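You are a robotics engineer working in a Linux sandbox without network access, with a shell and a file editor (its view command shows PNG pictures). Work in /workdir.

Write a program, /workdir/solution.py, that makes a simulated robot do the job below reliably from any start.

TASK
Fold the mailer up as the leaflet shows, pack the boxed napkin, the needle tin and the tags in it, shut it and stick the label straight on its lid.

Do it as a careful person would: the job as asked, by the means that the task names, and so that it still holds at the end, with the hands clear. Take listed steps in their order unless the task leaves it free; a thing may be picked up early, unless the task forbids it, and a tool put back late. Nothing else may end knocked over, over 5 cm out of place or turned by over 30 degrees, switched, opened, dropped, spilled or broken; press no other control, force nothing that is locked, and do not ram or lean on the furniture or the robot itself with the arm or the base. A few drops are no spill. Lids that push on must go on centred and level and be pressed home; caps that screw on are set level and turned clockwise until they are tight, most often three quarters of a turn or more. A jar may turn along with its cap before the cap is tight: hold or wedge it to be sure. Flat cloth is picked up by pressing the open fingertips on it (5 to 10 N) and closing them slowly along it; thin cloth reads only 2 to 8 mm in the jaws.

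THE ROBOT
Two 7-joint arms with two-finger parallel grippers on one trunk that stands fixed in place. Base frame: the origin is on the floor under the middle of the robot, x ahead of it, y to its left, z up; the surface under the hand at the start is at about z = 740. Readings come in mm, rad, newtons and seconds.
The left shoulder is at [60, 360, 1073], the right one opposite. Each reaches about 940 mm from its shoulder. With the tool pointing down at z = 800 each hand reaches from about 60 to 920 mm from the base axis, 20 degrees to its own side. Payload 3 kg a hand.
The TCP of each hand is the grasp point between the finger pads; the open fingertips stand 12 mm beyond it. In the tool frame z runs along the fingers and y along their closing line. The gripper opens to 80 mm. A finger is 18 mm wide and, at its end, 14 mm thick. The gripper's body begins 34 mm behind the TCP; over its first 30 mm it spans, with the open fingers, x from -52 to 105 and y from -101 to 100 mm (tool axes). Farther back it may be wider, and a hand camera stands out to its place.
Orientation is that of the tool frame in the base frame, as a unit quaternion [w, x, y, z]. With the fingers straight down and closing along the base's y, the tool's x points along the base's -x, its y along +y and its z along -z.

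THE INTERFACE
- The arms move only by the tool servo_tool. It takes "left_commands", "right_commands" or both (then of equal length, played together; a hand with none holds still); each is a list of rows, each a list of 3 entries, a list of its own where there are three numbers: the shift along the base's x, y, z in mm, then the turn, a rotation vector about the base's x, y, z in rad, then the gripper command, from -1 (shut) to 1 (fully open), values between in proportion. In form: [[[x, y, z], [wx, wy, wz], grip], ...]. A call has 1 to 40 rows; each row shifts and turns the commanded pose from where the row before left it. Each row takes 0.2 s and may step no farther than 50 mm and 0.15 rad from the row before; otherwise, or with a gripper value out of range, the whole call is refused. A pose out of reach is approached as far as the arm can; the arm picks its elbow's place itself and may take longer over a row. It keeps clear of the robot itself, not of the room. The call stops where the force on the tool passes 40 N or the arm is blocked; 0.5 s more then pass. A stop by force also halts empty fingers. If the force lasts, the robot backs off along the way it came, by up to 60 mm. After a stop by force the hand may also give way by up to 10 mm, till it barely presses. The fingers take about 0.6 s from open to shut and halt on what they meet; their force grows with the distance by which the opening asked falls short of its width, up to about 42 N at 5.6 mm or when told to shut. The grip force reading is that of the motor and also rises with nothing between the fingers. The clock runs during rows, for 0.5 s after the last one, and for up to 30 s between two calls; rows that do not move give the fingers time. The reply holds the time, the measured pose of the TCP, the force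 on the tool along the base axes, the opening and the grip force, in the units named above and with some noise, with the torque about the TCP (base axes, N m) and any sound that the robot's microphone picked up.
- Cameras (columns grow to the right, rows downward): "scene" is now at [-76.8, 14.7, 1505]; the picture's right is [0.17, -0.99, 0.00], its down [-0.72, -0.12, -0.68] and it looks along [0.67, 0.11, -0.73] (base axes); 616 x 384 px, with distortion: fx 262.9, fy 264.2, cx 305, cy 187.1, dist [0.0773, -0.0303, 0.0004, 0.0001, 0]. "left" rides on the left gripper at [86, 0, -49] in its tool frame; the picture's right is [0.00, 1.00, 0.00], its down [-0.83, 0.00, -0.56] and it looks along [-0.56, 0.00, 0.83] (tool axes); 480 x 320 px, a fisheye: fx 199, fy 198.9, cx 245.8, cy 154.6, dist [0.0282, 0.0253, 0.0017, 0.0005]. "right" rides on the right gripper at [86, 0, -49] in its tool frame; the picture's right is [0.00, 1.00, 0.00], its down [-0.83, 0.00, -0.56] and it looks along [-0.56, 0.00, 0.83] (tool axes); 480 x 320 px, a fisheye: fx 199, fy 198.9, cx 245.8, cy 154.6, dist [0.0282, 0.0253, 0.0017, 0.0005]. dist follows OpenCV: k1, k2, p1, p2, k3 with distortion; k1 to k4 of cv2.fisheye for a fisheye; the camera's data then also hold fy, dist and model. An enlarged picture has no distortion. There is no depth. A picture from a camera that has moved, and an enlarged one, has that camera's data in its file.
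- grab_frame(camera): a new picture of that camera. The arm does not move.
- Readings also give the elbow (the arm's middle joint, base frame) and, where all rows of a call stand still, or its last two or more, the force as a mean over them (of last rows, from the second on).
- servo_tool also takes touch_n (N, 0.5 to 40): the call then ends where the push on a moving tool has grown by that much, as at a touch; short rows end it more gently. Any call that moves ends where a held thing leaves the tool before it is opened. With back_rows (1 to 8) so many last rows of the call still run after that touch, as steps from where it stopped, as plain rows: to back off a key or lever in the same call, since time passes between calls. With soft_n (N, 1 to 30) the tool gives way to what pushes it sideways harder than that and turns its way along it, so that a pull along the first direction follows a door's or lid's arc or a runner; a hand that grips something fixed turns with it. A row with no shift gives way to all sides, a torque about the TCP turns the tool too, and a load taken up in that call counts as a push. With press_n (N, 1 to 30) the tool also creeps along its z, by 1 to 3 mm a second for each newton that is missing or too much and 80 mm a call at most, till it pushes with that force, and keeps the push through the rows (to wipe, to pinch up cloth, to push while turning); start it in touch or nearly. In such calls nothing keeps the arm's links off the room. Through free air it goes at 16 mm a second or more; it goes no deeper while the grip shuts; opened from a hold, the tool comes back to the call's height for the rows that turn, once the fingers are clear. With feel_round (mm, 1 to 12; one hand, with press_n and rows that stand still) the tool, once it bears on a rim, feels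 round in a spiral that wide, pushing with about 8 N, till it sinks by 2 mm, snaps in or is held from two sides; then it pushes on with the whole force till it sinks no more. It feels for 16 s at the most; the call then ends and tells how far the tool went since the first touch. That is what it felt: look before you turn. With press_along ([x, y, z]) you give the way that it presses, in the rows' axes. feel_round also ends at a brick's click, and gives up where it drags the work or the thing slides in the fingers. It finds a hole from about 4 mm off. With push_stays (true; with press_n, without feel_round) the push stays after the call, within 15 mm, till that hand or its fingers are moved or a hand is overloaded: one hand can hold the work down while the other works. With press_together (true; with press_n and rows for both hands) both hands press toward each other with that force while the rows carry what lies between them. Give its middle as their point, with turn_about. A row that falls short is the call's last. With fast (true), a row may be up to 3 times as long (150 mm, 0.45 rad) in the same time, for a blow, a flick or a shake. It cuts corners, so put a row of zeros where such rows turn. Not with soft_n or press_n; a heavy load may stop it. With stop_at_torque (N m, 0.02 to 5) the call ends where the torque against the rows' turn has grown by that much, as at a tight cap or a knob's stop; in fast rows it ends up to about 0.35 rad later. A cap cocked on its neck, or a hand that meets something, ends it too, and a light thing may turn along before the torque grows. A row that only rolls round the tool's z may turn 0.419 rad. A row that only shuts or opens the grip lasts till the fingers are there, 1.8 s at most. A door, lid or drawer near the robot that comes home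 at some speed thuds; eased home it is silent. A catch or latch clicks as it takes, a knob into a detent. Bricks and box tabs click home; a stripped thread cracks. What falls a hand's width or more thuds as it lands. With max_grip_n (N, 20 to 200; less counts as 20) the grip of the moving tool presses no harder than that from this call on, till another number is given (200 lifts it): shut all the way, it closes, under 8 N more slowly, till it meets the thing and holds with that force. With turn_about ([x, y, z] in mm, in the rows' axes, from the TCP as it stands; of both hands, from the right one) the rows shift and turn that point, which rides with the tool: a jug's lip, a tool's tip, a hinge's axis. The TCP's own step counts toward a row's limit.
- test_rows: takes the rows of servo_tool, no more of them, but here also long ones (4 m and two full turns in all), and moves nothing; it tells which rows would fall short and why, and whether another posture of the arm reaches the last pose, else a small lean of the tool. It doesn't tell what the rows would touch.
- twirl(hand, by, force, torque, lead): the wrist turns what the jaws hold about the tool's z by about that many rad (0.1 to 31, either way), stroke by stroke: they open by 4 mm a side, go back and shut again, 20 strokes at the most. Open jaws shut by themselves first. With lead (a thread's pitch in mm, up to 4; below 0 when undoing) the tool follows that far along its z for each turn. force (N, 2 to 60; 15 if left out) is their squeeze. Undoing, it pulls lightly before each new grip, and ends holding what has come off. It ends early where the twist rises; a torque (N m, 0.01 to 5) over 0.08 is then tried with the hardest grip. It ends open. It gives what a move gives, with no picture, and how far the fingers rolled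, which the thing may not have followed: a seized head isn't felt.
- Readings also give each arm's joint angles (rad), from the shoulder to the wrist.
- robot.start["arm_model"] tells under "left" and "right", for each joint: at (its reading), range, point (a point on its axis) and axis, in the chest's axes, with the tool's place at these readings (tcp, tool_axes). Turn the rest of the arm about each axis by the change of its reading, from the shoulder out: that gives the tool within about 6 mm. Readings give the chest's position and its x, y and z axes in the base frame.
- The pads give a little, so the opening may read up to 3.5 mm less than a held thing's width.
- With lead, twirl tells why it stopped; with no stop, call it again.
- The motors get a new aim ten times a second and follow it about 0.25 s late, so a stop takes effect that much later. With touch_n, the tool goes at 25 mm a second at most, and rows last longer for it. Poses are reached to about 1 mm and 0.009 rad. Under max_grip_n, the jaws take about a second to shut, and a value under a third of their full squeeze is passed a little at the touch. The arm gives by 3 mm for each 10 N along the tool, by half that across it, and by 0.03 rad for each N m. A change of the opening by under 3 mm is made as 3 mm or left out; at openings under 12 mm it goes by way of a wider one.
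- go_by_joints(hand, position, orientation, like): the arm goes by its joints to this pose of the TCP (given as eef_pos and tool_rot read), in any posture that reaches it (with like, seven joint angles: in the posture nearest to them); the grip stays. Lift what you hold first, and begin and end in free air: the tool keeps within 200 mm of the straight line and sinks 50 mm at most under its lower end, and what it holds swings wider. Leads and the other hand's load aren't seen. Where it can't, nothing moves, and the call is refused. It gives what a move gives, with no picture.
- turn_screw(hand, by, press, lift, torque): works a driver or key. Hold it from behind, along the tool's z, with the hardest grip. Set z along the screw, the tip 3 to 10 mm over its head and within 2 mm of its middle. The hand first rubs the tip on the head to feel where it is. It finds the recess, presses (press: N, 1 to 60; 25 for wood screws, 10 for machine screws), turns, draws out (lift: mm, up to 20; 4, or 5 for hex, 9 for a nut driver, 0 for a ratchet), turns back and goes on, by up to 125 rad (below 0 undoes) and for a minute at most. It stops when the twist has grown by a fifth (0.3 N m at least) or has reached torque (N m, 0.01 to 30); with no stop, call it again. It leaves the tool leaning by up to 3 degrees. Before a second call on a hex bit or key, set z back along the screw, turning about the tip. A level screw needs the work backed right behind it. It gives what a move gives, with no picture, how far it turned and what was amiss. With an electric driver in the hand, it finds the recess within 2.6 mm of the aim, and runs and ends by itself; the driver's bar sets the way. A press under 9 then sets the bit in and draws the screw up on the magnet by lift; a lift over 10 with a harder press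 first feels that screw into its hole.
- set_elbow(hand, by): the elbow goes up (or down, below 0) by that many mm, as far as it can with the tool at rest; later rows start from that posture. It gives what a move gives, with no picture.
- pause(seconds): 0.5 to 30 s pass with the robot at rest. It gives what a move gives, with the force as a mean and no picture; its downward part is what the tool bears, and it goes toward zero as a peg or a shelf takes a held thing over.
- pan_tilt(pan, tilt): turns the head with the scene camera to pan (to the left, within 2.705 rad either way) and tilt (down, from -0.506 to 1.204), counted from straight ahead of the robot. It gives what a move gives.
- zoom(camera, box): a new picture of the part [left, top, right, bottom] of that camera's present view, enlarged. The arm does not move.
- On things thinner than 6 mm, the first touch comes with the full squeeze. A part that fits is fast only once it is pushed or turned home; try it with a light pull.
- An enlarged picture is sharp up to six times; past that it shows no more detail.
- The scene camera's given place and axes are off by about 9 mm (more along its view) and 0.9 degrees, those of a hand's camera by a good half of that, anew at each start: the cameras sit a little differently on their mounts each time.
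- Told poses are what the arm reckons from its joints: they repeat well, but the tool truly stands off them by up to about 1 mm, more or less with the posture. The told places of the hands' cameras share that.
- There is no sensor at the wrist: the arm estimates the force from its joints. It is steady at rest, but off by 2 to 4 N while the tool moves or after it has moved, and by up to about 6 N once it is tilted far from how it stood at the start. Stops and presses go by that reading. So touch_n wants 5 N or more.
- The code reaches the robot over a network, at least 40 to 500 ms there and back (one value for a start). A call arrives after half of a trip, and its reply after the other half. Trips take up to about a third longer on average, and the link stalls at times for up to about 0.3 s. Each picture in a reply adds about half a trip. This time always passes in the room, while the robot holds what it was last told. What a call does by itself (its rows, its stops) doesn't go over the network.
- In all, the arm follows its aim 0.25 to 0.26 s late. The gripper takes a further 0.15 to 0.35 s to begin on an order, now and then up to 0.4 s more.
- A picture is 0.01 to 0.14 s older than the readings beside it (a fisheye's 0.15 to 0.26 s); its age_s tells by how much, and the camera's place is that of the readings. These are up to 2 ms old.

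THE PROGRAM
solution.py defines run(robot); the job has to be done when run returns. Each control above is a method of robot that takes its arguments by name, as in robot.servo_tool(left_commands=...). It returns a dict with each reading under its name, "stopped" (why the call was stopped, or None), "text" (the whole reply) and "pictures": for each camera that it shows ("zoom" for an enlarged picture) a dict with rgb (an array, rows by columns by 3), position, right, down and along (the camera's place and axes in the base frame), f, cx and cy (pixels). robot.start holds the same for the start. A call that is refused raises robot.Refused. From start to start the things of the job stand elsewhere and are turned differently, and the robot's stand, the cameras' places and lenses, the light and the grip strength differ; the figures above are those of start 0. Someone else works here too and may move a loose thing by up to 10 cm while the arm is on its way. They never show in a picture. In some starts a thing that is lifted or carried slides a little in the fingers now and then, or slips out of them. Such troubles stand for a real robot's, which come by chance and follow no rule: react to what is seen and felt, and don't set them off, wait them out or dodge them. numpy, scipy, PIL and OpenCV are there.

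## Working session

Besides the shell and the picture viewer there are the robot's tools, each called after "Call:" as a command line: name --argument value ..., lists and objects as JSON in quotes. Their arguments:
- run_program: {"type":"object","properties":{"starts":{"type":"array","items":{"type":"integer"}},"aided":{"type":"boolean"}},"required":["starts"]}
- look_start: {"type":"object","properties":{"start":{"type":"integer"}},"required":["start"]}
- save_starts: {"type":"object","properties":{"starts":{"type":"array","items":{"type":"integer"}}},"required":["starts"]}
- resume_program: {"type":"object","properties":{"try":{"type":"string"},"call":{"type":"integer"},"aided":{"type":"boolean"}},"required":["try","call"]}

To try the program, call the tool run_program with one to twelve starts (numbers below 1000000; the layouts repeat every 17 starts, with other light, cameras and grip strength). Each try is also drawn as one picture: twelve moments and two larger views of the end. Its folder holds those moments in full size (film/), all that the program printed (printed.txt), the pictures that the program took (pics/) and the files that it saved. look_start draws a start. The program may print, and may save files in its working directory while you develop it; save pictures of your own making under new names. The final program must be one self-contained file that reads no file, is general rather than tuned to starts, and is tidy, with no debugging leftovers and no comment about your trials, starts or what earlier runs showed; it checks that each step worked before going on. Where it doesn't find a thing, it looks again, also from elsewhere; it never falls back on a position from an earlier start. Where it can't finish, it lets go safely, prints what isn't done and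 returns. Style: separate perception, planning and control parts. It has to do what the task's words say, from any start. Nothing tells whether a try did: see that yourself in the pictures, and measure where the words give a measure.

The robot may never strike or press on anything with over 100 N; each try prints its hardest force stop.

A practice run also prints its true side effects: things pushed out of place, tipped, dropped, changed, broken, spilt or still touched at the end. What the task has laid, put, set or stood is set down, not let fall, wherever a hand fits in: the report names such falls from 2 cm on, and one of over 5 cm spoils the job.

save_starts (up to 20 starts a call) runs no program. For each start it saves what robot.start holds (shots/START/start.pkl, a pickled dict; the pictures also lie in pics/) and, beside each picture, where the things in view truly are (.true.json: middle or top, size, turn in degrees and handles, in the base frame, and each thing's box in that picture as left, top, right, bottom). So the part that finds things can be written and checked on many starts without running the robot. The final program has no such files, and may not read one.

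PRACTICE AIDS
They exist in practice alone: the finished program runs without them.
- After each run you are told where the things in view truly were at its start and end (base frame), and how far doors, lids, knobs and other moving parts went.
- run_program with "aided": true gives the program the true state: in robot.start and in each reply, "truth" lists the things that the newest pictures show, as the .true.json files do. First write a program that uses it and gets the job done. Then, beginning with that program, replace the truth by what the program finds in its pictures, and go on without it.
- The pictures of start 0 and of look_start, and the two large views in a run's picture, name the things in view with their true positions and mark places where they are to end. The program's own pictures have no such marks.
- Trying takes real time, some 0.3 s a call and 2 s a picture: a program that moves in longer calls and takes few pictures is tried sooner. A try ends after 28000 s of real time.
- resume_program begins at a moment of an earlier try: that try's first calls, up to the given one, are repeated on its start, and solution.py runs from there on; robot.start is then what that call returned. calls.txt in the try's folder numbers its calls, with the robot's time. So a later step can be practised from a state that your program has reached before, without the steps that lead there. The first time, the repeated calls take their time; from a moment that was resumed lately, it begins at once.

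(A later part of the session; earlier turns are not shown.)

```bash
cd /workdir && cat src/p6_control.py src/p9_run.py && cat dev.py
```

```text
# =============================================================================
# Control: moving the hands
# =============================================================================


class Motion:
    """Moves the hands through poses given in a work frame."""

    def __init__(self, robot):
        self.robot, self.state, self.frame = robot, robot.start, BASE
        self.arms = {hand: Arm(robot.start, hand) for hand in HANDS}
        self.aims = {hand: self.measured(hand).opened(min(80.0, self.width(hand))) for hand in HANDS}
        self.clicks = 0

    def call(self, control, **arguments):
        try:
            reply = getattr(self.robot, control)(**arguments)
        except self.robot.Refused as refusal:
            raise Trouble(f"{control} was refused: {refusal}") from None
        if "left_eef_pos" in reply:
            self.state = reply
        self.clicks += len(re.findall(r"heard:.*click", reply["text"]))
        return reply

    def measured(self, hand):
        w, x, y, z = self.state[hand + "_tool_rot"]
        return Pose(np.array(self.state[hand + "_eef_pos"], float), Rotation.from_quat([x, y, z, w]).as_matrix())

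    def width(self, hand):
        return self.state[hand + "_grip_width"]

    def joints(self, hand):
        return np.array(self.state[hand + "_joint angles"])

    def force(self, hand):
        return np.array(self.state[hand + "_ft_force"]) @ self.frame.axes

    def aim(self, hand):
        return self.frame.local(self.aims[hand])

    def lag(self, hand):
        """How far the hand is pushed off its aim."""
        return (self.measured(hand).position - self.aims[hand].position) @ self.frame.axes

    def where(self, hand, part=TIP):
        pose = self.frame.local(self.measured(hand))
        return pose.position + pose.axes @ part

    def pause(self, seconds):
        self.call("pause", seconds=seconds)

    def _restart(self, hands=HANDS):
        """After a stop, the rows go on from where the hands are."""
        for hand in hands:
            self.aims[hand] = self.measured(hand).opened(self.aims[hand].width)

    def _rows(self, goals, step, turn_step):
        """A pose for each row and hand, with the hands passing their goals in step."""
        rows = {hand: [self.aims[hand]] for hand in goals}
        for index in range(max(map(len, goals.values()))):
            legs = {}
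            for hand, poses in goals.items():
                start, end = rows[hand][-1], poses[min(index, len(poses) - 1)]
                legs[hand] = (start, end.position - start.position,
                              Rotation.from_matrix(end.axes @ start.axes.T).as_rotvec(),
                              0.0 if end.width is None else end.width - start.width)
            count = 1 + int(max(max(np.linalg.norm(shift) / step, np.linalg.norm(twist) / turn_step)
                                for _, shift, twist, _ in legs.values()) - 1e-6)
            for hand, (start, shift, twist, opening) in legs.items():
                rows[hand] += [Pose(start.position + share * shift, turn(np.degrees(twist), share) @ start.axes,
                                    start.width + share * opening) for share in np.arange(1, count + 1) / count]
        return {hand: poses[1:] for hand, poses in rows.items()}

    def _play(self, rows, **options):
        commands = {}
        for hand, poses in rows.items():
            commands[hand + "_commands"] = [
                [(end.position - start.position).tolist(),
                 Rotation.from_matrix(end.axes @ start.axes.T).as_rotvec().tolist(),
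                 float(np.clip(end.width / 40 - 1, -1, 1))] for start, end in zip([self.aims[hand]] + poses, poses)]
        reply = self.call("servo_tool", **commands, **options)
        self.aims.update({hand: poses[-1] for hand, poses in rows.items()})
        if reply["stopped"]:
            self._restart()
        return reply

    def go(self, moves, step=40.0, turn_step=0.14, slack=16.0):
        """Move each hand through its pose or poses, at up to step mm a row. A brief jolt is passed slowly."""
        rows = self._rows({hand: [self.frame.place(pose) for pose in (poses if isinstance(poses, list) else [poses])]
                           for hand, poses in moves.items()}, step, turn_step)
        done, retries = 0, 2
        while done < min(map(len, rows.values())):
            before = dict(self.aims)
            reply = self._play({hand: poses[done:done + 40] for hand, poses in rows.items()})
            if "out of reach" in reply["text"]:
                self._restart(moves)
                raise Trouble("a pose was out of reach")
            if not reply["stopped"]:
                done += 40
                continue
            row = re.search(r"stopped in row (\d+)", reply["text"])
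            done += max(0, int(row[1]) - 2) if row else 0
            before.update({hand: poses[done] for hand, poses in rows.items()})
            for hand in rows:
                self.aims[hand] = self.aims[hand].opened(before[hand].width)
            if not (retries and row) or "blocked" in reply["stopped"] or not self._creep(before, moves):
                raise Trouble(f"a move was stopped: {reply['stopped']}")
            retries -= 1
        if any(np.linalg.norm(self.lag(hand)) > slack for hand in moves):
            raise Trouble("a hand was held back")

    def _creep(self, poses, moving):
        """After a stop, ease the hands back to their poses, a holding hand first."""
        for hand in sorted(HANDS, key=lambda hand: hand in moving):
            if np.linalg.norm(poses[hand].position - self.aims[hand].position) < 25:
                if self._play({hand: self._rows({hand: [poses[hand]]}, 1.2, 0.14)[hand][:40]})["stopped"]:
                    return False
        return True

    def grip(self, hand, width):
        """Open or shut the fingers where they are, and wait for them."""
        self.go({hand: [self.aim(hand).opened(width)] * 4}, slack=np.inf)

    def rise(self, hands, height, step=25.0):
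        """Lift the hands straight up until no part of them is lower than the height."""
        lifts = {hand: height - lowest(self.aim(hand)) for hand in hands}
        moves = {hand: [self.aim(hand).raised(min(lift, 15)), self.aim(hand).raised(lift)]
                 for hand, lift in lifts.items() if lift > 2}
        if moves:
            self.go(moves, step=step)

    def swing(self, hand, pose, posture=None, splits=3):
        """Go to a pose in free air by the joints, in parts if there is no direct way."""
        arm, goal = self.arms[hand], self.frame.place(pose)
        x, y, z, w = Rotation.from_matrix(goal.axes).as_quat()
        like = arm.posture(goal) if posture is None else posture
        try:
            reply = self.call("go_by_joints", hand=hand, position=goal.position.tolist(), orientation=[w, x, y, z],
                              like=like.tolist())
        except Trouble:
            if not splits:
                raise
            middle = (like + self.joints(hand)) / 2
            halfway = arm.forward(middle)[0]
            sag = ((self.aims[hand].position + goal.position) / 2 - halfway.position)[2]
            self.swing(hand, self.frame.local(halfway.raised(max(0, sag + 20))), middle, splits - 1)
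            self.swing(hand, pose, like, splits - 1)
            return
        self.aims[hand] = goal.opened(self.aims[hand].width)
        if reply["stopped"]:
            self._restart()
            raise Trouble(f"a swing was stopped: {reply['stopped']}")


class Step(NamedTuple):
    """A step of the job, and for each panel that it folds the stages from folded to not folded."""

    name: str
    action: object
    stages: dict = {}


def steps(bench):
    folding, packing, finishing = Folding(bench), Packing(bench), Finishing(bench)

    def flaps(*panels):
        return {panel: (CREASES[panel].rest, 40, 0) for panel in panels}

    def ears(hand):
        return {f"{hand} {end} ear": (92, 35, -25) for end in ("front", "back")}

    def side(hand):
        return {hand + " outer": (89.5, 50, 0)}

    return [
        Step("find the things", bench.survey),
        Step("crease the left inner wall", folding.left_inner_wall, flaps("left inner")),
        Step("crease the right inner wall", folding.right_inner_wall, flaps("right inner")),
        Step("fold the lid's wings", folding.wings, flaps("right wing", "left wing")),
        Step("fold the tuck flap", folding.tuck_flap, flaps("tuck")),
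        Step("raise the front and back walls", folding.front_and_back,
             {**flaps("front"), "back": (85, 60, 40, 20, 0), "lid": (-88, -65, -45, -20, 0)}),
        Step("fold the right ears in", folding.right_ears, ears("right")),
        Step("fold the left ears in", folding.left_ears, ears("left")),
        Step("lock the left wall", folding.left_side, side("left")),
        Step("lock the right wall", folding.right_side, side("right")),
        Step("set the box ready", packing.place_box),
        Step("pack the boxed napkin", packing.napkin),
        Step("pack the needle tin", packing.needle_tin),
        Step("pack the tags", packing.tags),
        Step("shut the lid", finishing.lid, {"lid": (90, 65, 40, 10, -30, -88)}),
        Step("lay the label on the lid", finishing.lay_label),
        Step("press the label on", finishing.press_label)]


def perform(bench, step, attempts=4):
    """Do a step and check it. After a mishap, get clear, look again and repeat it. Tells whether it is done."""
    for attempt in range(attempts):
        try:
            if attempt:
                bench.withdraw()
            if attempt and step.stages:
                bench.reassess(step.stages)
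            step.action()
            if step.stages:
                bench.confirm(step.stages)
            return True
        except Trouble as trouble:
            print(f"Trying to {step.name}: {trouble}.")
    return False


def leave(bench):
    """End with empty hands, clear of everything."""
    for _ in range(3):
        try:
            bench.withdraw()
            if bench.source:
                bench.put_back()
            bench.hover({}, BASE)
            return
        except Trouble as trouble:
            print(f"Trying to get the hands clear: {trouble}.")


def run(robot):
    bench = Bench(robot)
    remaining = steps(bench)
    while remaining and perform(bench, remaining[0]):
        remaining.pop(0)
    leave(bench)
    print("Not done: " + "; ".join(step.name for step in remaining) + "." if remaining else "The job is done.")
import pickle, os, sys, traceback, json, time
np.set_printoptions(precision=1, suppress=True, linewidth=200)
CFG=json.load(open('/workdir/cfg.json'))
NAMES={'front':'mailer front wall','back':'mailer back wall','lid':'mailer lid','tuck':'mailer tuck flap'}
for s_ in HANDS:
    for a_,b_ in (('outer','outer wall'),('top','wall top'),('inner','inner wall'),('front ear','front ear'),('back ear','back ear'),('wing','lid wing')): NAMES[f'{s_} {a_}']=f'mailer {s_} {b_}'
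SHORT=lambda n:''.join(w[0] for w in n.split()) if ' ' in n else n[0].upper()
T={}; FRESH=set(); LOG=open('log.txt','w'); PICS=[]
def log(*a): print(*a,file=LOG,flush=True)
def both(*a): print(*a,flush=True); log(*a)
def I(v): return '('+','.join('%d'%round(x) for x in v)+')'
def caller():
    for f in traceback.extract_stack()[::-1][2:]:
        if f.filename.endswith('solution.py') and f.name not in('go','grip','_play','call','_creep','rise','views','pause','<listcomp>','swing'): return f'{f.name}:{f.lineno}'
    return 'exp'
def angles(all_=False): return ' '.join(f"{SHORT(k)}{T[n]['now']:.{int(k in('front','back') and 86<T[n]['now']<93)}f}" for k,n in NAMES.items() if n in T and (all_ or not B or len(B[0].fixed)<12 or k in('lid','tuck','left wing','right wing')) and (all_ or n in FRESH) and abs(T[n]['now'])>1.5)
_call=Motion.call
def call(self,control,**kw):
    r=_call(self,control,**kw)
    if 'pictures' in r and r['pictures']: PICS.append((control,kw,r['pictures'],r.get('truth'),r.get('time')))
    if r.get('truth') is not None: FRESH.clear()
    for t in r.get('truth') or []: T[t['name']]=t; FRESH.add(t['name'])
    if control=='go_by_joints': log('  swing',caller(),kw['hand'][0],'t%.0f'%r['time'],I(kw['position']),np.array(r[kw['hand']+'_joint angles']))
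    if control not in('grab_frame','zoom'):
        extra=[l[:150] for l in r['text'].split('\n') if not l.startswith(('time','left_','right_','chest','head pan','left joints allow','right joints allow','stops so far'))]
        if extra: log('   !',caller(),extra)
        if r['stopped']: log('   STOP',caller(),r['stopped'][:70])
    return r
Motion.call=call
_go=Motion.go
def go(self,moves,*a,**k):
    try: return _go(self,moves,*a,**k)
    finally: log(f"  {caller():22s} t{self.state['time']:.0f}",*[f"{h[0]} at{I(self.where(h))} lag{I((self.measured(h).position-self.aims[h].position)@self.frame.axes)} F{I(self.force(h))} w{self.width(h):.0f}" for h in moves],'|',angles()+(things(B[0]) if B else ''))
B=[]
Motion.go=go
_fit=fit_mailer
def fit_mailer(views,frame,folds,loose=None,**k):
    s=_fit(views,frame,folds,loose,**k); e=''
    if 'mailer' in T: m=T['mailer']; e='err%s yaw%.1f'%(s.frame.to_local(m['centre'])[:2],wrap(m['yaw']-s.frame.yaw))+('' if 'mailer' in FRESH else '(old)')
    log('  SEE',caller(),len(views),I(s.frame),'sup',s.support,'mis %.2f'%s.misfit,e,' '.join(f"{SHORT(n)}{s.folds[n]:.0f}/{T[NAMES[n]]['now']:.0f}" for n in loose or {} if NAMES[n] in FRESH))
    return s
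_fb=find_block
def find_block(views,name,block,*a,**k):
    t0=time.time(); b,sc=_fb(views,name,block,*a,**k); e=''
    if name in T: m=T[name]; e='err%s yaw%.1f z%.0f'%(b.frame.to_local(m['centre'])[:2],wrap(m['yaw']-b.frame.yaw,180),m['centre'][2]-740)+('' if name in FRESH else '(old)')
    log('  FIND',caller(),name,I(b.frame),'score %.2f'%sc,e,'%.1fs'%(time.time()-t0)); return b,sc
def things(b):
    out=''
    for n in (*ITEMS,'label'):
        if n in T and b.mailer:
            m=T[n]; p=b.mailer.to_local(m['centre'])
            if np.hypot(*p[:2])<160: out+=f" {n[-6:]}{I(p)}y{wrap(m['yaw']-T['mailer']['yaw'],180):.1f}"+(f"t{m['tilt']:.0f}" if m.get('tilt',0)>2 else '')
    return out
def key(st): return '/workdir/state/n_%.1f_%.0f_%.0f.pkl'%(st['time'],*[np.sum(st[h+'_eef_pos'])/3 for h in HANDS])
SAVED=('mailer','folds','seen_folds','things')
def save(b,name):
    b.motion.pause(0.5); room=b.planner.room.__dict__
    plain=lambda v:('B',tuple(v.frame),*v[1:]) if isinstance(v,Block) else ('F',*v) if isinstance(v,Frame) else {k:plain(x) for k,x in v.items()} if isinstance(v,dict) else v
    pickle.dump((name,{k:plain(v) for k,v in b.__dict__.items() if k not in('motion','eyes','planner','source')},room,{k:(c.gains,c.errors) for k,c in b.eyes.cameras.items()},b.eyes.scene.picture,{h:tuple(p) for h,p in b.motion.aims.items()},T),open(key(b.motion.state),'wb'))
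def nearest(st):
    import glob
    me=np.array([st['time'],*[np.sum(st[h+'_eef_pos'])/3 for h in HANDS]])
    def d(f): return np.abs((np.array([float(v) for v in os.path.basename(f)[2:-4].split('_')[:3]])-me)*(0.15,1,1)).sum()
    f=min(glob.glob('/workdir/state/n_*.pkl'),key=d); log('state',f,d(f)); return f
def load(robot):
    name,d,room,cams,scene,aims,t=pickle.load(open(nearest(robot.start),'rb')); T.update(t)
    rich=lambda v:Block(Frame(*v[1]),*v[2:]) if isinstance(v,tuple) and v[:1]==('B',) else Frame(*v[1:]) if isinstance(v,tuple) and v[:1]==('F',) else {k:rich(x) for k,x in v.items()} if isinstance(v,dict) else v
    robot.start['pictures']={k:scene for k in cams}; robot.start.setdefault('arm_model',pickle.load(open('/workdir/shots/0/start.pkl','rb'))['arm_model'])
    b=Bench(robot); b.__dict__.update({k:rich(v) for k,v in d.items()}); R=Room.__new__(Room); R.__dict__.update(room); b.planner=Planner(b.motion.arms,R,b.things)
    if name=='right_side' and not b.fixed:
        L=['front','back']+[f'{h} {p}' for h in HANDS for p in ('outer','top','inner','front ear','back ear')]; b.folds.update(dict.fromkeys(L,89.5)); b.fixed.update(L)
    for k,c in b.eyes.cameras.items(): c.gains,c.errors=cams[k]
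    b.eyes.scene=View(b.eyes.cameras['scene'],scene); b.motion.aims={h:Pose(*p) for h,p in aims.items()}; b.motion.frame=b.mailer
    return b,name
_T=Trouble.__init__
def tinit(self,*a):
    _T(self,*a); log('  TROUBLE',a,[f'{f.name}:{f.lineno}' for f in traceback.extract_stack()[:-1] if f.filename.endswith('solution.py')][-6:],angles(True))
Trouble.__init__=tinit
_lk=Bench.likeliest
def lk(self,views,panel,angs):
    r=_lk(self,views,panel,angs); sc=[int(agreement(views,self.mailer,{**self.folds,panel:a})) for a in angs]
    log('  LIKE',caller(),panel,r,'true %.0f'%T.get(NAMES[panel],{}).get('now',-999),dict(zip(angs,[v-max(sc) for v in sc]))); return r
Bench.likeliest=lk
def run(robot):
    b,done=load(robot) if robot.start['time']>0 else (Bench(robot),None)
    if CFG.get('exp') and robot.start['time']>0:
        B.append(b); b.motion.aims={h:b.motion.measured(h).opened(b.motion.width(h)) for h in HANDS}; b.motion.call('zoom',camera='scene',box=[150,100,450,300])
        m=T['mailer']; b.mailer=b.motion.frame=Frame(*m['centre'][:2],m['yaw'])
        try: exec(open('/workdir/'+CFG['exp']).read(),{**globals(),'b':b,'motion':b.motion,'bench':b})
        except Trouble as e: both('trouble',e)
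        b.eyes.enlarged(b.mailer.to_base((0,40,30)),200); both('end',angles(True),things(b)); return
    B.append(b); S=steps(b); names=[s.action.__name__ for s in S]; t0=time.time(); line=[]
    try:
        for step in S[names.index(done)+1 if done else 0:]:
            n=step.action.__name__; log('==== begin',n)
            if not perform(b,step,CFG.get('attempts',4)): both('FAILED',n); break
            save(b,n); log('==',n,'t%.1f'%b.motion.state['time'],'r%.0f'%(time.time()-t0),I(b.mailer),angles(),things(b))
            if n==CFG.get('stop'): break
        if n!=CFG.get('stop'): leave(b)
    finally:
        if b.mailer: b.eyes.enlarged(b.mailer.to_base((0,40,30)),200); both('end r%.0f'%(time.time()-t0),angles(True),things(b))
        pickle.dump((PICS,{k:(c.gains,c.errors) for k,c in b.eyes.cameras.items()}),open('pics.pkl','wb'))
```

```bash
cd /workdir && cat src/p8_rest.py && cat L.sh C.sh build.sh ed.py
```

```text
class Packing:
    """Stacks the items in the open box."""

    def __init__(self, bench):
        self.bench, self.motion = bench, bench.motion
        self.grip, self.pose, self.carried = None, None, set()

    def place_box(self):
        self.bench.find_label()
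        self.bench.bring(box_task(self.bench.planner.label_grip()))

    def _descend(self, name, pose):
        """Bring the right hand down to a pose at an item, unless that has moved."""
        bench, motion = self.bench, self.motion
        bench.hover({"right": pose}, bench.things[name].frame)
        if bench.still_there(name):
            motion.go({"right": pose.raised(28)}, step=25)
            if bench.still_there(name, refine=False):
                motion.go({"right": [pose.raised(24), pose]}, step=8)
                return True
        return False

    def _shift(self, name, shift):
        bench, motion = self.bench, self.motion
        if not self._descend(name, shift.start):
            return
        if shift.gripped:
            item = resting(bench.things[name]._replace(frame=shift.goal), bench.things["board"])
            sink = bench.things[name].bottom - item.bottom
            motion.grip("right", 0)
            motion.go({"right": [pose.opened(0).raised(4 + max(-sink, 0)) for pose in (shift.start, shift.end)]},
                      step=12)
            motion.go({"right": shift.end.opened(0).raised(1 - sink)}, step=3)
            motion.grip("right", motion.width("right") + 14)
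        else:
            motion.go({"right": shift.end}, step=6)
            motion.go({"right": shift.end.shifted(*6 * unit(shift.start.position - shift.end.position))})
        bench.things[name] = bench.things[name]._replace(frame=shift.goal)

    def _holding(self):
        return abs(self.motion.width("right") - self.grip.span) < 6

    def _check_hold(self, name):
        if not self._holding():
            raise Trouble(f"the {name} is not in the fingers")

    def _take(self, name):
        """Grip an item, after moving it to a better spot if need be."""
        bench = self.bench
        for _ in range(7):
            if not bench.search(name):
                raise Trouble(f"the {name} cannot be found")
            picker = Picker(bench.planner, name, bench.mailer)
            grip, cost = picker.grip()
            shift = picker.shift() if cost > 0.8 else None
            if shift and shift.cost < cost:
                self._shift(name, shift)
            elif self._descend(name, grip.around()):
                self.motion.grip("right", 0)
                self.grip, self.pose = grip, grip.in_box(list(ITEMS).index(name), picker.turned(grip))
                self._check_hold(name)
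                bench.pick()
                self.carried.add(name)
                return
        raise Trouble(f"the {name} cannot be got at")

    def _centred(self, name):
        """The pose that sets a long item down in the middle of the box, by how it shows in the fingers."""
        bottom = self.motion.where("right")[2] - self.grip.DEPTH
        expected = Block(self.bench.mailer, *ITEMS[name], bottom, bottom + ITEM_HEIGHT)
        block, score = find_block(self.bench.eyes.views("right"), name, expected, span=25, turns=15)
        if score < FOUND or block.frame.offset(expected.frame, 60) < 6:
            return self.pose
        return block.frame.local(expected.frame.place(self.pose))

    def _set_in(self, name):
        bench, motion, long = self.bench, self.motion, self.grip.item.length > 80
        motion.rise(["right"], TRAVEL_HEIGHT)
        self._check_hold(name)
        bench.approach({"right": self.pose}, 80 - lowest(self.pose))
        self._check_hold(name)
        pose = self._centred(name) if long else self.pose
        motion.go({"right": [pose.raised(54), pose.raised(10)]}, step=10)
        motion.go({"right": pose}, step=3)
        self._check_hold(name)
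        motion.grip("right", self.grip.span + (4.5 if long else 8))
        bench.source = None
        if long:
            motion.grip("right", self.grip.span - 12)

    def _in_box(self, name):
        """Does the item show at its place on the stack?"""
        bench = self.bench
        bench.hover({"right": touching((0, 0, TRAVEL_HEIGHT), self.pose.axes)})
        bottom = Mailer.CARD + list(ITEMS).index(name) * ITEM_HEIGHT
        expected = Block(bench.mailer, *ITEMS[name], bottom, bottom + ITEM_HEIGHT)
        return find_block(bench.eyes.views("right"), name, expected, span=18, turns=25)[1] > FOUND

    def _stow(self, name):
        """An item that was let go or lost on the way is packed if it shows in the box, or nowhere outside it."""
        bench = self.bench
        if bench.source and not self._holding():
            bench.source = None
        if bench.source or name not in self.carried or not self._in_box(name) and bench.search(name):
            if not bench.source:
                self._take(name)
            try:
                self._set_in(name)
            finally:
                below = Frame(*self.motion.measured("right").position[:2], 0.0)
                bench.things[name] = bench.things[name]._replace(frame=below)
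            if not self._in_box(name):
                raise Trouble(f"the {name} does not show in the box")
        del bench.things[name]

    def napkin(self):
        self._stow("boxed napkin")

    def needle_tin(self):
        self._stow("needle tin")

    def tags(self):
        self._stow("tags")


class Finishing:
    """Shuts the box and labels it."""

    def __init__(self, bench):
        self.bench, self.motion, self.grip = bench, bench.motion, None

    def lid(self):
        """Fold the lid over once, to tire its crease, and then steer the tuck flap in behind the front wall."""
        bench, motion = self.bench, self.motion
        bench.bring(box_task(bench.planner.label_grip()))
        bench.approach({"left": LID_LIFTING[0], "right": WALL_HOLD}, 10)
        bench.bear_down("right", WALL_HOLD)
        motion.go({"left": LID_LIFTING}, step=4)
        motion.go({"left": LID_FOLDING}, step=9)
        motion.go({"left": LID_RETURN}, step=12)
        motion.go({"left": LID_TUCKING}, step=3)
        motion.go({"left": [on_lid(112), on_lid(72)]}, step=3)
        motion.go({"left": on_lid(63)}, step=1)
        motion.pause(3)
        motion.go({"left": on_lid(83)}, step=2)
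        motion.rise(["left"], 110, step=10)
        bench.folds.update({"lid": 90, "left wing": 90, "right wing": 90})
        bench.hover({"left": touching((-190, 0, TRAVEL_HEIGHT), tool(-90))})
        if bench.likeliest(bench.eyes.views("left"), "lid", (90, 65, 40, 10, -88)) != 90:
            raise Trouble("the lid has not stayed shut")
        bench.folds["tuck"] = 90
        bench.fixed.update(("lid", "tuck", "left wing", "right wing"))
        bench.see("left")

    def _swing(self, poses):
        """Take the right hand to the first pose, in a posture from which it can reach them all."""
        posture, _ = self.bench.planner.posture("right", [self.motion.frame.place(pose) for pose in poses])
        if posture is None:
            raise Trouble("the arm cannot hold the label that way")
        self.motion.swing("right", poses[0], posture)

    def _take_label(self):
        bench, motion = self.bench, self.motion
        bench.find_label()
        grip, label = bench.planner.label_grip(), bench.things["label"].frame
        bench.hover({"right": touching((0, 0, TRAVEL_HEIGHT), tool(-90 - label.yaw), 36)}, label)
        if not bench.still_there("label"):
            raise Trouble("the label has moved")
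        motion.rise(["right"], 220)
        self._swing(grip.taking())
        motion.go({"right": grip.taking()[:2]}, step=20)
        motion.go({"right": grip.taking()[2]}, step=5)
        motion.go({"right": [grip.at_feeder(0, 6, width) for width in (30, 24, 18, 12, 6, 0, 0, 0, 0)]})
        motion.go({"right": grip.at_feeder(4, 25)}, step=3)
        bench.pick()
        motion.go({"right": [grip.at_feeder(10, 50), grip.at_feeder(10, 70)]}, step=5)
        motion.go({"right": grip.taking()[3]}, step=15)
        self.grip = grip

    def _line_up(self):
        """Hold the label over its place, and see with the left hand how it sits in the fingers."""
        bench, motion = self.bench, self.motion
        motion.frame = bench.mailer
        motion.rise(["right"], 160)
        self._swing(self.grip.laying())
        motion.go({"right": self.grip.held(20)}, step=15)
        motion.swing("left", self.grip.watch())
        for _ in range(3):
            offset = bench.see(*HANDS)
            motion.go({"right": self.grip.held(20), "left": self.grip.watch()}, step=10)
            if offset < 8:
                break
        middle, axes = self.grip.held_plane(20)
        view = bench.eyes.views("left")[0].onto(bench.mailer.to_base(middle), bench.mailer.axes @ axes)
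        label, score = find_block([view], "label", Block(BASE, LABEL_WIDTH, LABEL_LENGTH, 0, 0), span=15, turns=25)
        if score < FOUND:
            bench.source = None
            raise Trouble("the label is not in the fingers")
        if abs(label.frame.yaw) > 1.5 or np.hypot(*label.frame[:2]) > 4:
            self.grip = self.grip.slipped(label.frame)

    def lay_label(self):
        bench, motion = self.bench, self.motion
        if not bench.source:
            self._take_label()
        self._line_up()
        grip = self.grip
        waiting = grip.pin(20).drawn_back(90)
        motion.swing("left", waiting)
        motion.go({"right": [grip.held(20), *grip.landing()]}, step=3)
        motion.go({"left": grip.pin(8)}, step=15)
        motion.go({"left": grip.pin(-4)}, step=1.5)
        motion.go({"right": [grip.loosed(width) for width in (6, 12, 12, 12)]})
        bench.source = None
        motion.go({"right": grip.loosed(12, 33)}, step=2)
        motion.go({"left": [grip.pin(10), waiting]}, step=10)
        motion.go({"right": grip.loosed(12, 55).raised(90)}, step=10)

    def _see_label(self):
        """Where the label lies on the lid."""
        expected = Block(self.bench.mailer.moved(*LABEL_PLACE[:2]), LABEL_WIDTH, LABEL_LENGTH, LID_TOP - 2, LID_TOP - 2)
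        label, score = find_block(self.bench.eyes.views("left"), "label", expected, span=30, turns=30)
        if score < FOUND:
            raise Trouble("the label does not show on the lid")
        return label.frame

    def press_label(self):
        bench, motion = self.bench, self.motion
        bench.approach({"left": touching(LABEL_PLACE + (0, 28, 0), tool(), 0.0)}, 35)
        motion.frame = self._see_label()
        motion.go({"left": dabs()[0]}, step=10)
        motion.go({"left": dabs()}, step=2)
        motion.rise(["left"], 130)
        if abs(self._see_label().yaw - bench.mailer.yaw) > 5:
            print("The label is not straight.")
#!/bin/sh
# L.sh run from_step [n lines] [width]
awk -v s="$2" '$0 ~ "==== begin "s {p=1} p' /workdir/runs/$1*/log.txt | grep -v '^  swing' | sed -e 's/  */ /g' | head -${3:-60} | cut -c1-${4:-190}
#!/bin/sh
# C.sh run: the call to resume at for each finished step
python3 - "$1" <<'P'
import sys,re,glob
d=glob.glob('/workdir/runs/'+sys.argv[1]+'*')[0]
calls=[l.split() for l in open(d+'/calls.txt') if re.match(r'\d+ ',l)]
o=[]
for l in open(d+'/log.txt'):
    m=re.match(r'== (\w+) t([\d.]+)',l)
    if m: o.append(m[1]+':'+min((c for c in calls if c[3]=='pause'),key=lambda c:abs(float(c[1])-float(m[2])))[0])
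print(' '.join(o))
P
#!/bin/sh
# build.sh [dev]: concatenate the parts into solution.py
cd /workdir; cat src/p[0-9]*.py > prog.py; cp prog.py solution.py
[ "$1" = dev ] && cat >> solution.py <<'X'


exec(compile(open('/workdir/dev.py').read(), '/workdir/dev.py', 'exec'))
X
python3 -m py_compile solution.py
def edit(f,*pairs):
    f='/workdir/src/'+[x for x in __import__('os').listdir('/workdir/src') if x.startswith(f)][0] if not f.endswith('.py') else f
    s=open(f).read()
    for a,b in pairs:
        if isinstance(a,tuple):
            assert s.count(a[0])==1,(f,a[0],s.count(a[0]))
            i=s.index(a[0]); j=s.index(a[1],i+1) if a[1] else len(s); s=s[:i]+b+s[j:]
        else:
            assert s.count(a)==1,(f,a,s.count(a)); s=s.replace(a,b)
    open(f,'w').write(s)
```

```bash
cd /workdir && ./L.sh 099_start25 front_and_back 70 200; echo ------; ./L.sh 099_start17 right_ears 70 170
```

```text
==== begin front_and_back
 hover:1542 t435 l at(-45,317,179) lag(0,0,0) F(2,-2,0) w44 r at(45,79,178) lag(-1,0,0) F(-2,1,-1) w50 | T67 lw102 rt4 ri86 rw103
 hover:1549 t444 l at(-159,0,175) lag(0,0,0) F(1,-1,0) w50 | lt5 li85 lw102
 SEE see:1614 1 (498,178,-34) sup 172 mis 0.01 err[0.8 0.5] yaw-0.7 li90/85 lw97/102
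 approach:1557 t447 l at(-159,0,107) lag(0,0,1) F(0,-2,2) w50 | T67 lt5 li85 lw102
 SEE see:1614 1 (498,178,-34) sup 109 mis 0.07 err[0.9 0.3] yaw-0.5 li89/85 lw95/102 T65/67
 approach:1559 t450 l at(-160,0,81) lag(0,0,0) F(1,-1,0) w50 | T67 lt5 li85 lw102
 take_hold:1767 t451 l at(-160,1,36) lag(0,0,0) F(-1,-1,1) w50 | T67 lt5 li85 lw102
 pinch:1727 t454 l at(-160,0,36) lag(0,0,0) F(0,-1,1) w3 | T67 lt5 li85 lw102
 slide:1761 t456 l at(-127,69,36) lag(-1,0,0) F(0,-1,1) w3 | T67 lt5 li85 lw102
 let_go:1732 t458 l at(-160,0,36) lag(-1,0,0) F(0,-1,2) w50 | T67 lt5 li85 lw102
 let_go:1733 t460 l at(-160,0,81) lag(-1,0,0) F(1,0,1) w50 | T67 lt5 li85 lw102
 hover:1536 t461 l at(-160,-1,176) lag(0,-1,0) F(2,-2,0) w50 | lt5 li85 lw102
 hover:1549 t471 r at(0,-135,175) lag(0,-1,0) F(-2,-1,-2) w44 l at(0,30,179) lag(0,-1,0) F(-1,-3,1) w50 | li85 lw102 rw103
 SEE see:1614 2 (567,222,-32) sup 294 mis 0.01 err[1. 0.8] yaw0.2 li91/85 ri91/86 rw105/103 lw105/102
 approach:1557 t476 r at(0,-135,36) lag(0,0,0) F(-1,-2,0) w44 l at(0,29,42) lag(0,-1,0) F(2,-2,0) w50 | lw102
 SEE see:1614 2 (568,222,-32) sup 131 mis 0.08 err[ 0.4 -0.1] yaw0.0 lw97/102
 approach:1559 t479 r at(0,-135,11) lag(0,0,1) F(-2,2,1) w44 l at(0,29,16) lag(0,-1,-1) F(1,-1,2) w50 | lw102
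 bear_down:1719 t480 l at(0,30,10) lag(0,0,0) F(3,-3,2) w50 | lw102
 bear_down:1721 t482 l at(0,30,6) lag(2,2,6) F(3,-3,14) w50 | lw102
 bear_down:1724 t483 l at(0,30,6) lag(3,3,9) F(3,-1,21) w50 | lw102
 touch_table:1703 t484 r at(0,-133,4) lag(0,0,1) F(-2,1,0) w44 | lw102
 touch_table:1704 t486 r at(0,-134,1) lag(0,-1,3) F(-2,-1,3) w44 | lw102
 touch_table:1710 t487 r at(1,-134,2) lag(1,-1,1) F(-3,-1,-1) w44 | lw102
 _feel_edge:1805 t489 r at(0,-129,2) lag(0,0,1) F(-2,-3,-2) w44 | lw102
 _feel_edge:1807 t491 r at(0,-125,1) lag(0,-3,0) F(-3,-9,1) w44 | lw102
 _lift:1819 t492 r at(0,-125,1) lag(0,-5,0) F(-4,-14,2) w44 | lw102
 _lift:1820 t494 r at(0,-116,30) lag(0,-4,-1) F(-1,-13,0) w44 | F26 lw102
 _lift:1821 t496 r at(0,-133,8) lag(0,0,0) F(-3,-1,1) w44 | F7 lw102
 _lift:1823 t498 r at(0,-130,2) lag(0,-1,1) F(-3,-1,-1) w44 | F7 lw102
 _lift:1819 t501 r at(0,-123,1) lag(0,-3,0) F(-3,-10,0) w44 | F6 lw102
 _lift:1820 t504 r at(0,-101,50) lag(0,-2,-1) F(-2,-3,-3) w44 | F46 B4 lw102
 _lift:1821 t506 r at(0,-133,8) lag(0,0,1) F(-1,-1,-1) w44 | F18 lw102
 _lift:1824 t509 r at(0,-73,44) lag(0,-2,0) F(-2,-6,-2) w44 | F73 lw102
 LIKE _lift:1825 front 75 true 73 {0: -24870, 75: 0}
 _fold_over:1833 t514 r at(0,-16,30) lag(0,-3,4) F(-1,-15,8) w44 | F143 lfe-16 lw102 rfe-16
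 front_and_back:1886 t516 r at(0,-14,27) lag(0,1,10) F(-1,-4,13) w44 | F148 lfe-28 lw102 rfe-28
 _take_wing:1872 t518 l at(-4,26,124) lag(-1,-1,0) F(1,-2,2) w50 | F148 lt5 li85 lfe-28 rfe-28
 _take_wing:1874 t520 l at(-72,166,75) lag(0,-1,1) F(1,-2,2) w50 | F148 T67 lfe-28 lw102 rfe-28
 SEE see:1614 1 (569,223,-32) sup 119 mis 0.00 err[-0.4 1.1] yaw-0.5 lw96/102 T69/67 F154/149
 _take_wing:1876 t523 l at(-72,166,21) lag(0,0,0) F(0,0,3) w50 | F149 T67 lfe-28 lw102 rfe-28
 _take_wing:1877 t526 l at(-75,166,12) lag(-1,0,0) F(1,-3,2) w50 | F149 T67 lfe-28 lw102 rfe-28
 pinch:1727 t528 l at(-74,167,12) lag(0,0,1) F(-2,1,2) w3 | F149 T67 lfe-28 lw90 rfe-28
 front_and_back:1888 t536 l at(-78,135,66) lag(-1,5,1) F(-2,8,0) w3 | F151 B32 L-14 T67 lfe-38 lw90 rfe-38
 front_and_back:1889 t539 l at(-76,154,41) lag(1,-2,0) F(3,-4,0) w3 | F150 B11 T67 lfe-35 lw90 rfe-35
 front_and_back:1890 t543 r at(0,-78,44) lag(0,-1,1) F(-1,-1,-2) w44 | F89.9 B11 T67 lfe-18 lw90 rfe-18 rw103
 front_and_back:1895 t548 r at(-25,-63,8) lag(-1,-1,1) F(-3,-2,-2) w44 | F89.9 B11 T67 lfe-18 lw90 rfe-18 rw103
 ! front_and_back:1896 ['stopped in row 6 (left hand): the held thing left the tool; the commanded pose is now the measured one']
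 STOP front_and_back:1896 stopped in row 6 (left hand): the held thing left the tool; the comman
 front_and_back:1896 t562 l at(-77,36,45) lag(1,1,0) F(-1,-1,1) w0 | F145 B22 L45 T89 lt5 li85 lfe-23 lw88
 front_and_back:1899 t564 l at(-77,29,44) lag(0,0,-1) F(0,1,2) w0 | F145 B22 L46 T91 lt5 li85 lfe-23 lw88
 front_and_back:1899 t566 l at(-77,24,45) lag(0,0,0) F(1,-1,3) w0 | F145 B22 L46 T92 lt5 li85 lfe-24 lw88
 front_and_back:1899 t567 l at(-77,21,45) lag(0,1,0) F(-1,2,2) w0 | F146 B22 L47 T94 lt5 li85 lfe-24 lw88
 front_and_back:1899 t568 l at(-77,16,45) lag(0,0,0) F(-1,1,2) w0 | F146 B22 L48 T94 lt5 li85 lfe-24 lw88
 front_and_back:1901 t583 l at(-77,34,45) lag(0,0,0) F(1,-1,2) w0 | F145 B19 L41 T93 lt5 li85 lfe-24 lw88
 front_and_back:1902 t586 l at(-77,89,82) lag(0,0,0) F(0,-2,2) w0 | F145 B12 L23 T68 lt5 lfe-24 lw88 rfe-24
 let_go:1732 t588 l at(-77,88,82) lag(0,0,0) F(-1,-1,0) w40 | F145 B12 L23 T68 lt5 lfe-24 lw88 rfe-24
 let_go:1733 t590 l at(-77,81,126) lag(0,-1,-1) F(-1,0,0) w40 | F145 B12 L23 T68 lt5 lfe-24 lw88 rfe-24
 front_and_back:1904 t590 r at(-25,-79,6) lag(0,1,-1) F(-2,0,-3) w44 | F93 L23 T68 lt5 li85 lfe-18 lw88 rfe-18
 confirm:1680 t593 l at(-77,82,176) lag(0,0,0) F(0,-2,-1) w40 r at(-25,-79,178) lag(0,0,-1) F(-1,-2,-2) w44 | F90.0 B12 L23 T68 li85 lfe-18 lw88 rfe-18 rw103
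 LIKE confirm:1683 front 88 true 90 {88: 0, 0: -6988}
 LIKE confirm:1683 back 85 true 12 {85: 0, 0: -4431}
 LIKE confirm:1683 lid -88 true 23 {-88: 0, 0: -15031}
== front_and_back t595.9 r648 (568,222,-32) F90.0 B12 L23 T68 li85 lfe-18 lw88 rfe-18 rw103 
==== begin right_ears
 hover:1542 t597 l at(-120,150,176) lag(-1,0,0) F(2,-1,0) w40 r at(17,-147,178) lag(0,0,-2) F(-3,2,-2) w44 | F90.0 B12 L23 T68 li85 lfe-18 lw88 rfe-18 rw103
 hover:1549 t606 l at(-159,0,175) lag(0,0,0) F(1,-1,1) w50 | F90.0 B12 L23 T68 lt5 li85 lfe-18 lw88
 SEE see:1614 1 (562,205,-31) sup 127 mis 0.20 err[-2.6 0.4] yaw-0.3 li109/85 lw89/88 T59/68 F87/90 B15/12 L8/23 lfe-20/-18 lbe0/0
 SEE see:1617 2 (559,206,-31) sup 289 mis 0.06 err[0.5 1.5] yaw-0.3 li89/85 lw92/88 T71/68 F88/90 B14/12 L18/23 lfe-17/-18 lbe2/0
 approach:1557 t609 l at(-160,0,106) lag(0,0,0) F(-1,-1,3) w50 | F90.0 B12 L23 T68 lt5 li85 lfe-18 lw88
------
==== begin right_ears
 hover:1542 t537 l at(-121,150,176) lag(-1,0,0) F(2,2,2) w40 r at(18,-148,180) lag(0,-2,0) F(1,-3,1) w44 | F90.0 B84 L-90 T67 li90 lfe-18 lbe-25 lw90 rfe-18 rw103
 hover:1549 t545 l at(-159,0,176) lag(1,0,0) F(1,2,2) w50 | F90.0 B84 L-90 T67 lt6 li90 lfe-18 lbe-25 lw90
 SEE see:1614 1 (513,220,-32) sup 216 mis 0.00 err[1.3 1.5] yaw0.4 li96/90 lw93/90 T61/67 F89/90 B86/84 L-91/-90 lfe-2/-18 lbe-25/-25
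 approach:1557 t548 l at(-159,0,107) lag(0,0,1) F(1,3,1) w50 | F90.0 B84 L-90 T67 lt6 li90 lfe-18 lbe-25 lw90
 SEE see:1614 1 (513,221,-32) sup 152 mis 0.03 err[1.4 1.4] yaw0.2 li95/90 lw91/90 T65/67 F98/90 B84/84 L-86/-90 lfe-20/-18 lbe-27/-25
 approach:1559 t551 l at(-159,1,81) lag(0,1,0) F(0,2,2) w50 | F90.0 B84 L-90 T67 lt6 li90 lfe-18 lbe-25 lw90
 take_hold:1767 t552 l at(-160,0,36) lag(0,0,0) F(2,1,1) w50 | F90.0 B84 L-90 T67 lt6 li90 lfe-18 lbe-25 lw90
 pinch:1727 t554 l at(-160,0,36) lag(0,0,0) F(2,0,1) w3 | F89.9 B83 L-90 T67 lt5 li85 lfe-18 lbe-25 lw90
 slide:1761 t557 l at(-134,66,36) lag(0,0,0) F(0,2,1) w3 | F89.7 B82 L-88 T67 lt5 li85 lfe-18 lbe-25 lw90
 _ears:1918 t559 l at(-166,1,34) lag(1,1,3) F(1,-2,15) w3 | F89.7 B82 L-88 T67 lo-2 li79 lfe-18 lbe-25 lw90
 _ears:1920 t563 r at(117,63,132) lag(0,0,0) F(1,-2,-1) w76 | L-88 lo-2 li79 lfe-18 lbe-25 lw90 ri87 rbe-25 rw103
 SEE see:1614 1 (509,205,-63) sup 195 mis 0.02 err[-0.9 1.3] yaw-0.3 li81/79 ri88/87 rw93/103 lw88/90 L-89/-88 lfe-20/-18 lbe-24/-25 rbe-23/-25
 _ears:1925 t566 r at(117,63,143) lag(0,0,1) F(0,-2,-2) w76 | L-88 lo-2 li79 lfe-18 lbe-25 lw90 ri87 rbe-25 rw103
 _ears:1926 t568 r at(117,64,33) lag(0,1,1) F(2,-3,0) w76 | lo-2 li79 lfe-18 lbe-25 rt3 ri87 rbe-25 rw103
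 _ears:1927 t570 r at(117,22,33) lag(0,0,0) F(1,1,0) w62 | lo-2 li78 lfe-18 lbe-25 rt3 ri87 rfe-18
 _ears:1928 t574 r at(55,19,40) lag(0,0,0) F(2,-2,-1) w62 | F89.7 B89.3 li79 lfe-18 lbe-25 rfe-18 rbe89
 _ears:1929 t580 r at(24,45,39) lag(0,-1,1) F(2,-5,-2) w62 | F89.7 B65 L-88 lo-4 li79 lfe-18 lbe-25 rbe158 rw94
 _ears:1931 t589 r at(55,20,39) lag(-1,0,0) F(-1,-2,-1) w62 | F89.7 B66 lo-3 li78 lfe-18 lbe-24 rfe-18 rbe93
 _ears:1932 t590 r at(55,19,150) lag(0,0,0) F(3,-1,0) w62 | F89.7 B66 lo-3 li78 lfe-18 lbe-24 rfe-18 rbe93 rw94
 _ears:1924 t599 r at(35,-31,110) lag(0,-1,0) F(1,-1,-2) w32 | F72 B68 lo-3 li78 lfe-18 lbe-24 rfe-18 rbe93
 _ears:1925 t602 r at(116,-64,143) lag(-1,-1,1) F(1,-3,-1) w76 | lo-2 li78 lfe-18 lbe-24 lw90 ri87 rfe-18 rbe93
 _ears:1926 t604 r at(116,-64,32) lag(-1,-1,0) F(1,-2,1) w76 | lo-2 li78 lfe-18 lbe-24 rt3 ri87 rfe-18 rbe93
 _ears:1927 t606 r at(117,-46,32) lag(0,-1,0) F(2,-4,-2) w16 | lo-2 li78 lfe-18 lbe-24 rt3 ri87 rfe-4 rbe93
 _ears:1928 t611 r at(71,-20,41) lag(0,0,1) F(3,-3,-2) w32 | F91.7 lt2 li79 lfe-18 lbe-24 ro-2 ri87 rfe87 rbe93
 TROUBLE ('a hand was held back',) ['perform:2342', 'right_ears:1939', '_ears:1929', 'go:1438'] F92.8 B68 L-88 T67 lo2 li89 lfe-18 lbe-23 lw90 ro-2 rt3 ri87 rfe96 rbe92 r
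 _ears:1929 t616 r at(49,-44,39) lag(9,2,1) F(20,0,3) w35 | F92.8 lo2 li89 lfe-18 lbe-23 ro-2 ri87 rfe96 rbe92
 withdraw:1738 t618 l at(-175,2,35) lag(-2,0,0) F(-8,2,0) w4 r at(52,-44,40) lag(4,0,1) F(10,0,1) w33 | F92.8 lo3 lt3 li78 lfe-18 lbe-23 ro-2 ri87 rfe96 rbe92
 let_go:1732 t620 l at(-172,2,36) lag(0,0,1) F(-2,2,0) w20 | F87.0 lt6 li92 lfe-18 lbe-23 ro-2 ri87 rfe82 rbe92
 let_go:1733 t621 l at(-183,2,79) lag(-1,0,0) F(0,1,-1) w20 | F86.6 lt6 li91 lfe-18 rt3 ri87 rfe63 rbe92
 let_go:1732 t622 r at(48,-45,39) lag(0,-1,0) F(2,-1,0) w32 | F86.6 lt6 li91 lfe-18 rt3 ri87 rfe62 rbe92
 let_go:1733 t624 r at(49,-45,84) lag(0,-1,0) F(1,0,-2) w32 | F86.4 lt6 li90 lfe-18 lbe-23 ri87 rfe54 rbe92
 withdraw:1743 t626 l at(-182,2,180) lag(0,0,0) F(0,4,0) w20 r at(49,-45,175) lag(0,-1,0) F(2,-3,-1) w32 | F86.4 lt6 li90 lfe-18 lbe-23 lw90 ri87 rfe54 rbe92 rw94
 hover:1542 t627 l at(-253,38,180) lag(0,0,0) F(0,1,2) w20 r at(119,-81,175) lag(-1,0,0) F(0,0,0) w32 | lt6 li90 lfe-18 lbe-23 lw90 rt3 ri87 rfe54 rbe92
 hover:1549 t637 l at(-90,30,260) lag(0,0,0) F(-1,3,0) w20 | F86.4 B81 L-87 T67 li90 lfe-18 lbe-23 lw90 rbe92 rw94
 SEE reassess:1694 2 (483,236,-68) sup 228 mis 0.33 err[0.7 2.4] yaw0.5 
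 LIKE reassess:1696 right front ear 35 true 54 {92: -1, 35: 0, -25: -222}
 LIKE reassess:1696 right back ear 92 true 92 {92: 0, 35: -891, -25: -959}
 SEE reassess:1694 2 (484,236,-68) sup 234 mis 0.30 err[0.7 2.4] yaw0.4 
 LIKE reassess:1696 right front ear 35 true 54 {92: -1, 35: 0, -25: -216}
 LIKE reassess:1696 right back ear 92 true 92 {92: 0, 35: -886, -25: -963}
 hover:1549 t643 l at(-160,0,175) lag(0,0,0) F(1,3,1) w50 | F86.4 B81 L-87 T67 lt6 li90 lfe-18 lbe-23 lw90
 SEE see:1614 1 (484,236,-68) sup 198 mis 0.01 err[0.3 1.7] yaw0.4 li95/90 lw95/90 T61/67 F81/86 B83/81 L-89/-87 lfe-1/-18 lbe-23/-23
 approach:1557 t646 l at(-159,0,107) lag(0,0,1) F(0,2,0) w50 | F86.4 B81 L-87 T67 lt6 li90 lfe-18 lbe-23 lw90
 SEE see:1614 1 (484,236,-68) sup 136 mis 0.06 err[0.4 1.8] yaw0.3 li95/90 lw88/90 T70/67 F101/86 B80/81 L-86/-87 lfe-3/-18 lbe-25/-23
 approach:1559 t649 l at(-159,0,81) lag(0,0,0) F(2,2,0) w50 | F86.4 B81 L-87 T67 lt6 li90 lfe-18 lbe-23 lw90
 take_hold:1767 t650 l at(-159,-1,36) lag(0,-1,0) F(1,2,2) w50 | F86.4 B81 L-87 T67 lt6 li90 lfe-18 lbe-23 lw90
 pinch:1727 t652 l at(-160,-1,36) lag(0,-1,0) F(1,2,2) w3 | F86.4 B81 L-87 T67 lt4 li86 lfe-18 lbe-23 lw90
 slide:1761 t654 l at(-122,-5,36) lag(-1,0,0) F(0,1,0) w3 | F86.4 B81 L-86 T67 lt4 li86 lfe-18 lbe-23 lw90
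 _ears:1918 t656 l at(-166,0,34) lag(0,0,3) F(2,2,12) w3 | F86.4 B81 L-86 T67 li78 lfe-18 lbe-23 lw90
 _ears:1920 t660 r at(117,-64,132) lag(0,0,0) F(1,-1,1) w76 | li78 lfe-18 lbe-23 lw90 ri87 rfe54 rbe92
 SEE see:1614 1 (512,213,-65) sup 97 mis 0.01 err[ 5.5 -3.8] yaw1.8 li90/78 ri88/87 lw90/90 lfe-20/-18 lbe-20/-23 rfe36/54 rbe93/92
 SEE see:1617 2 (509,205,-63) sup 211 mis 0.07 err[-0.2 2.1] yaw-0.4 li79/78 ri93/87 lw96/90 lfe-20/-18 lbe-20/-23 rfe36/54 rbe99/92
 _ears:1924 t672 r at(36,-31,111) lag(1,-1,1) F(2,-2,-2) w32 | F72 B81 li78 lfe-18 lbe-23 rfe54 rbe92
 _ears:1925 t676 r at(118,-63,143) lag(1,0,1) F(0,-2,-1) w76 | li78 lfe-18 lbe-23 lw90 ri87 rfe54 rbe92
 _ears:1926 t677 r at(118,-64,33) lag(1,0,1) F(2,-2,0) w76 | lo-2 li78 lfe-18 lbe-23 rt3 ri87 rfe42 rbe92
 _ears:1927 t680 r at(118,-46,33) lag(1,-1,1) F(2,-4,-1) w16 | li78 lfe-18 lbe-23 rt3 ri87 rfe19 rbe92
 _ears:1928 t685 r at(72,-20,41) lag(1,0,1) F(3,-3,2) w33 | F85 li78 lfe-18 lbe-23 ri87 rfe86 rbe92
 _ears:1929 t691 r at(40,-46,39) lag(1,1,1) F(2,1,1) w33 | F64 B80 li78 lfe-18 lbe-23 rfe160 rbe92
 _ears:1931 t700 r at(72,-20,41) lag(2,0,1) F(1,-1,-1) w33 | F72 li78 lfe-18 lbe-23 ri87 rfe95 rbe92
 _ears:1932 t701 r at(72,-20,151) lag(1,-1,1) F(1,-2,-2) w33 | F72 li78 lfe-18 lbe-23 lw90 rfe95 rbe92 rw94
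 _ears:1935 t703 l at(-160,0,37) lag(0,0,0) F(0,2,1) w3 | F72 lt4 li86 lfe-18 lbe-23 lw90 ri87 rfe95 rbe92
 let_go:1732 t705 l at(-160,0,37) lag(0,0,0) F(0,2,2) w40 | F72 lt4 li86 lfe-18 lbe-23 lw90 rfe95 rbe92 rw94
 let_go:1733 t706 l at(-160,0,81) lag(-1,0,0) F(0,3,0) w40 | F72 lt4 li86 lfe-18 lbe-23 lw90 rfe95 rbe92 rw94
 confirm:1680 t708 l at(-160,0,176) lag(0,0,1) F(0,2,0) w40 r at(72,-19,176) lag(1,0,1) F(1,-2,-1) w33 | F72 lt4 li86 lfe-18 lbe-23 lw90 ri87 rfe95 rbe92 rw94
 LIKE confirm:1683 right front ear 92 true 95 {92: 0, -25: -376}
 LIKE confirm:1683 right back ear 92 true 92 {92: 0, -25: -1229}
== right_ears t710.5 r804 (509,205,-63) F72 lt4 li86 lfe-18 lbe-23 lw90 ri87 rfe95 rbe92 rw94 
==== begin left_ears
 hover:1542 t712 l at(-231,37,175) lag(0,0,0) F(-1,3,1) w40 r at(143,-57,175) lag(1,0,0) F(2,-1,0) w33 | F72 lt4 li86 lbe-23 lw90 rt3 ri87 rfe95 rbe92
```

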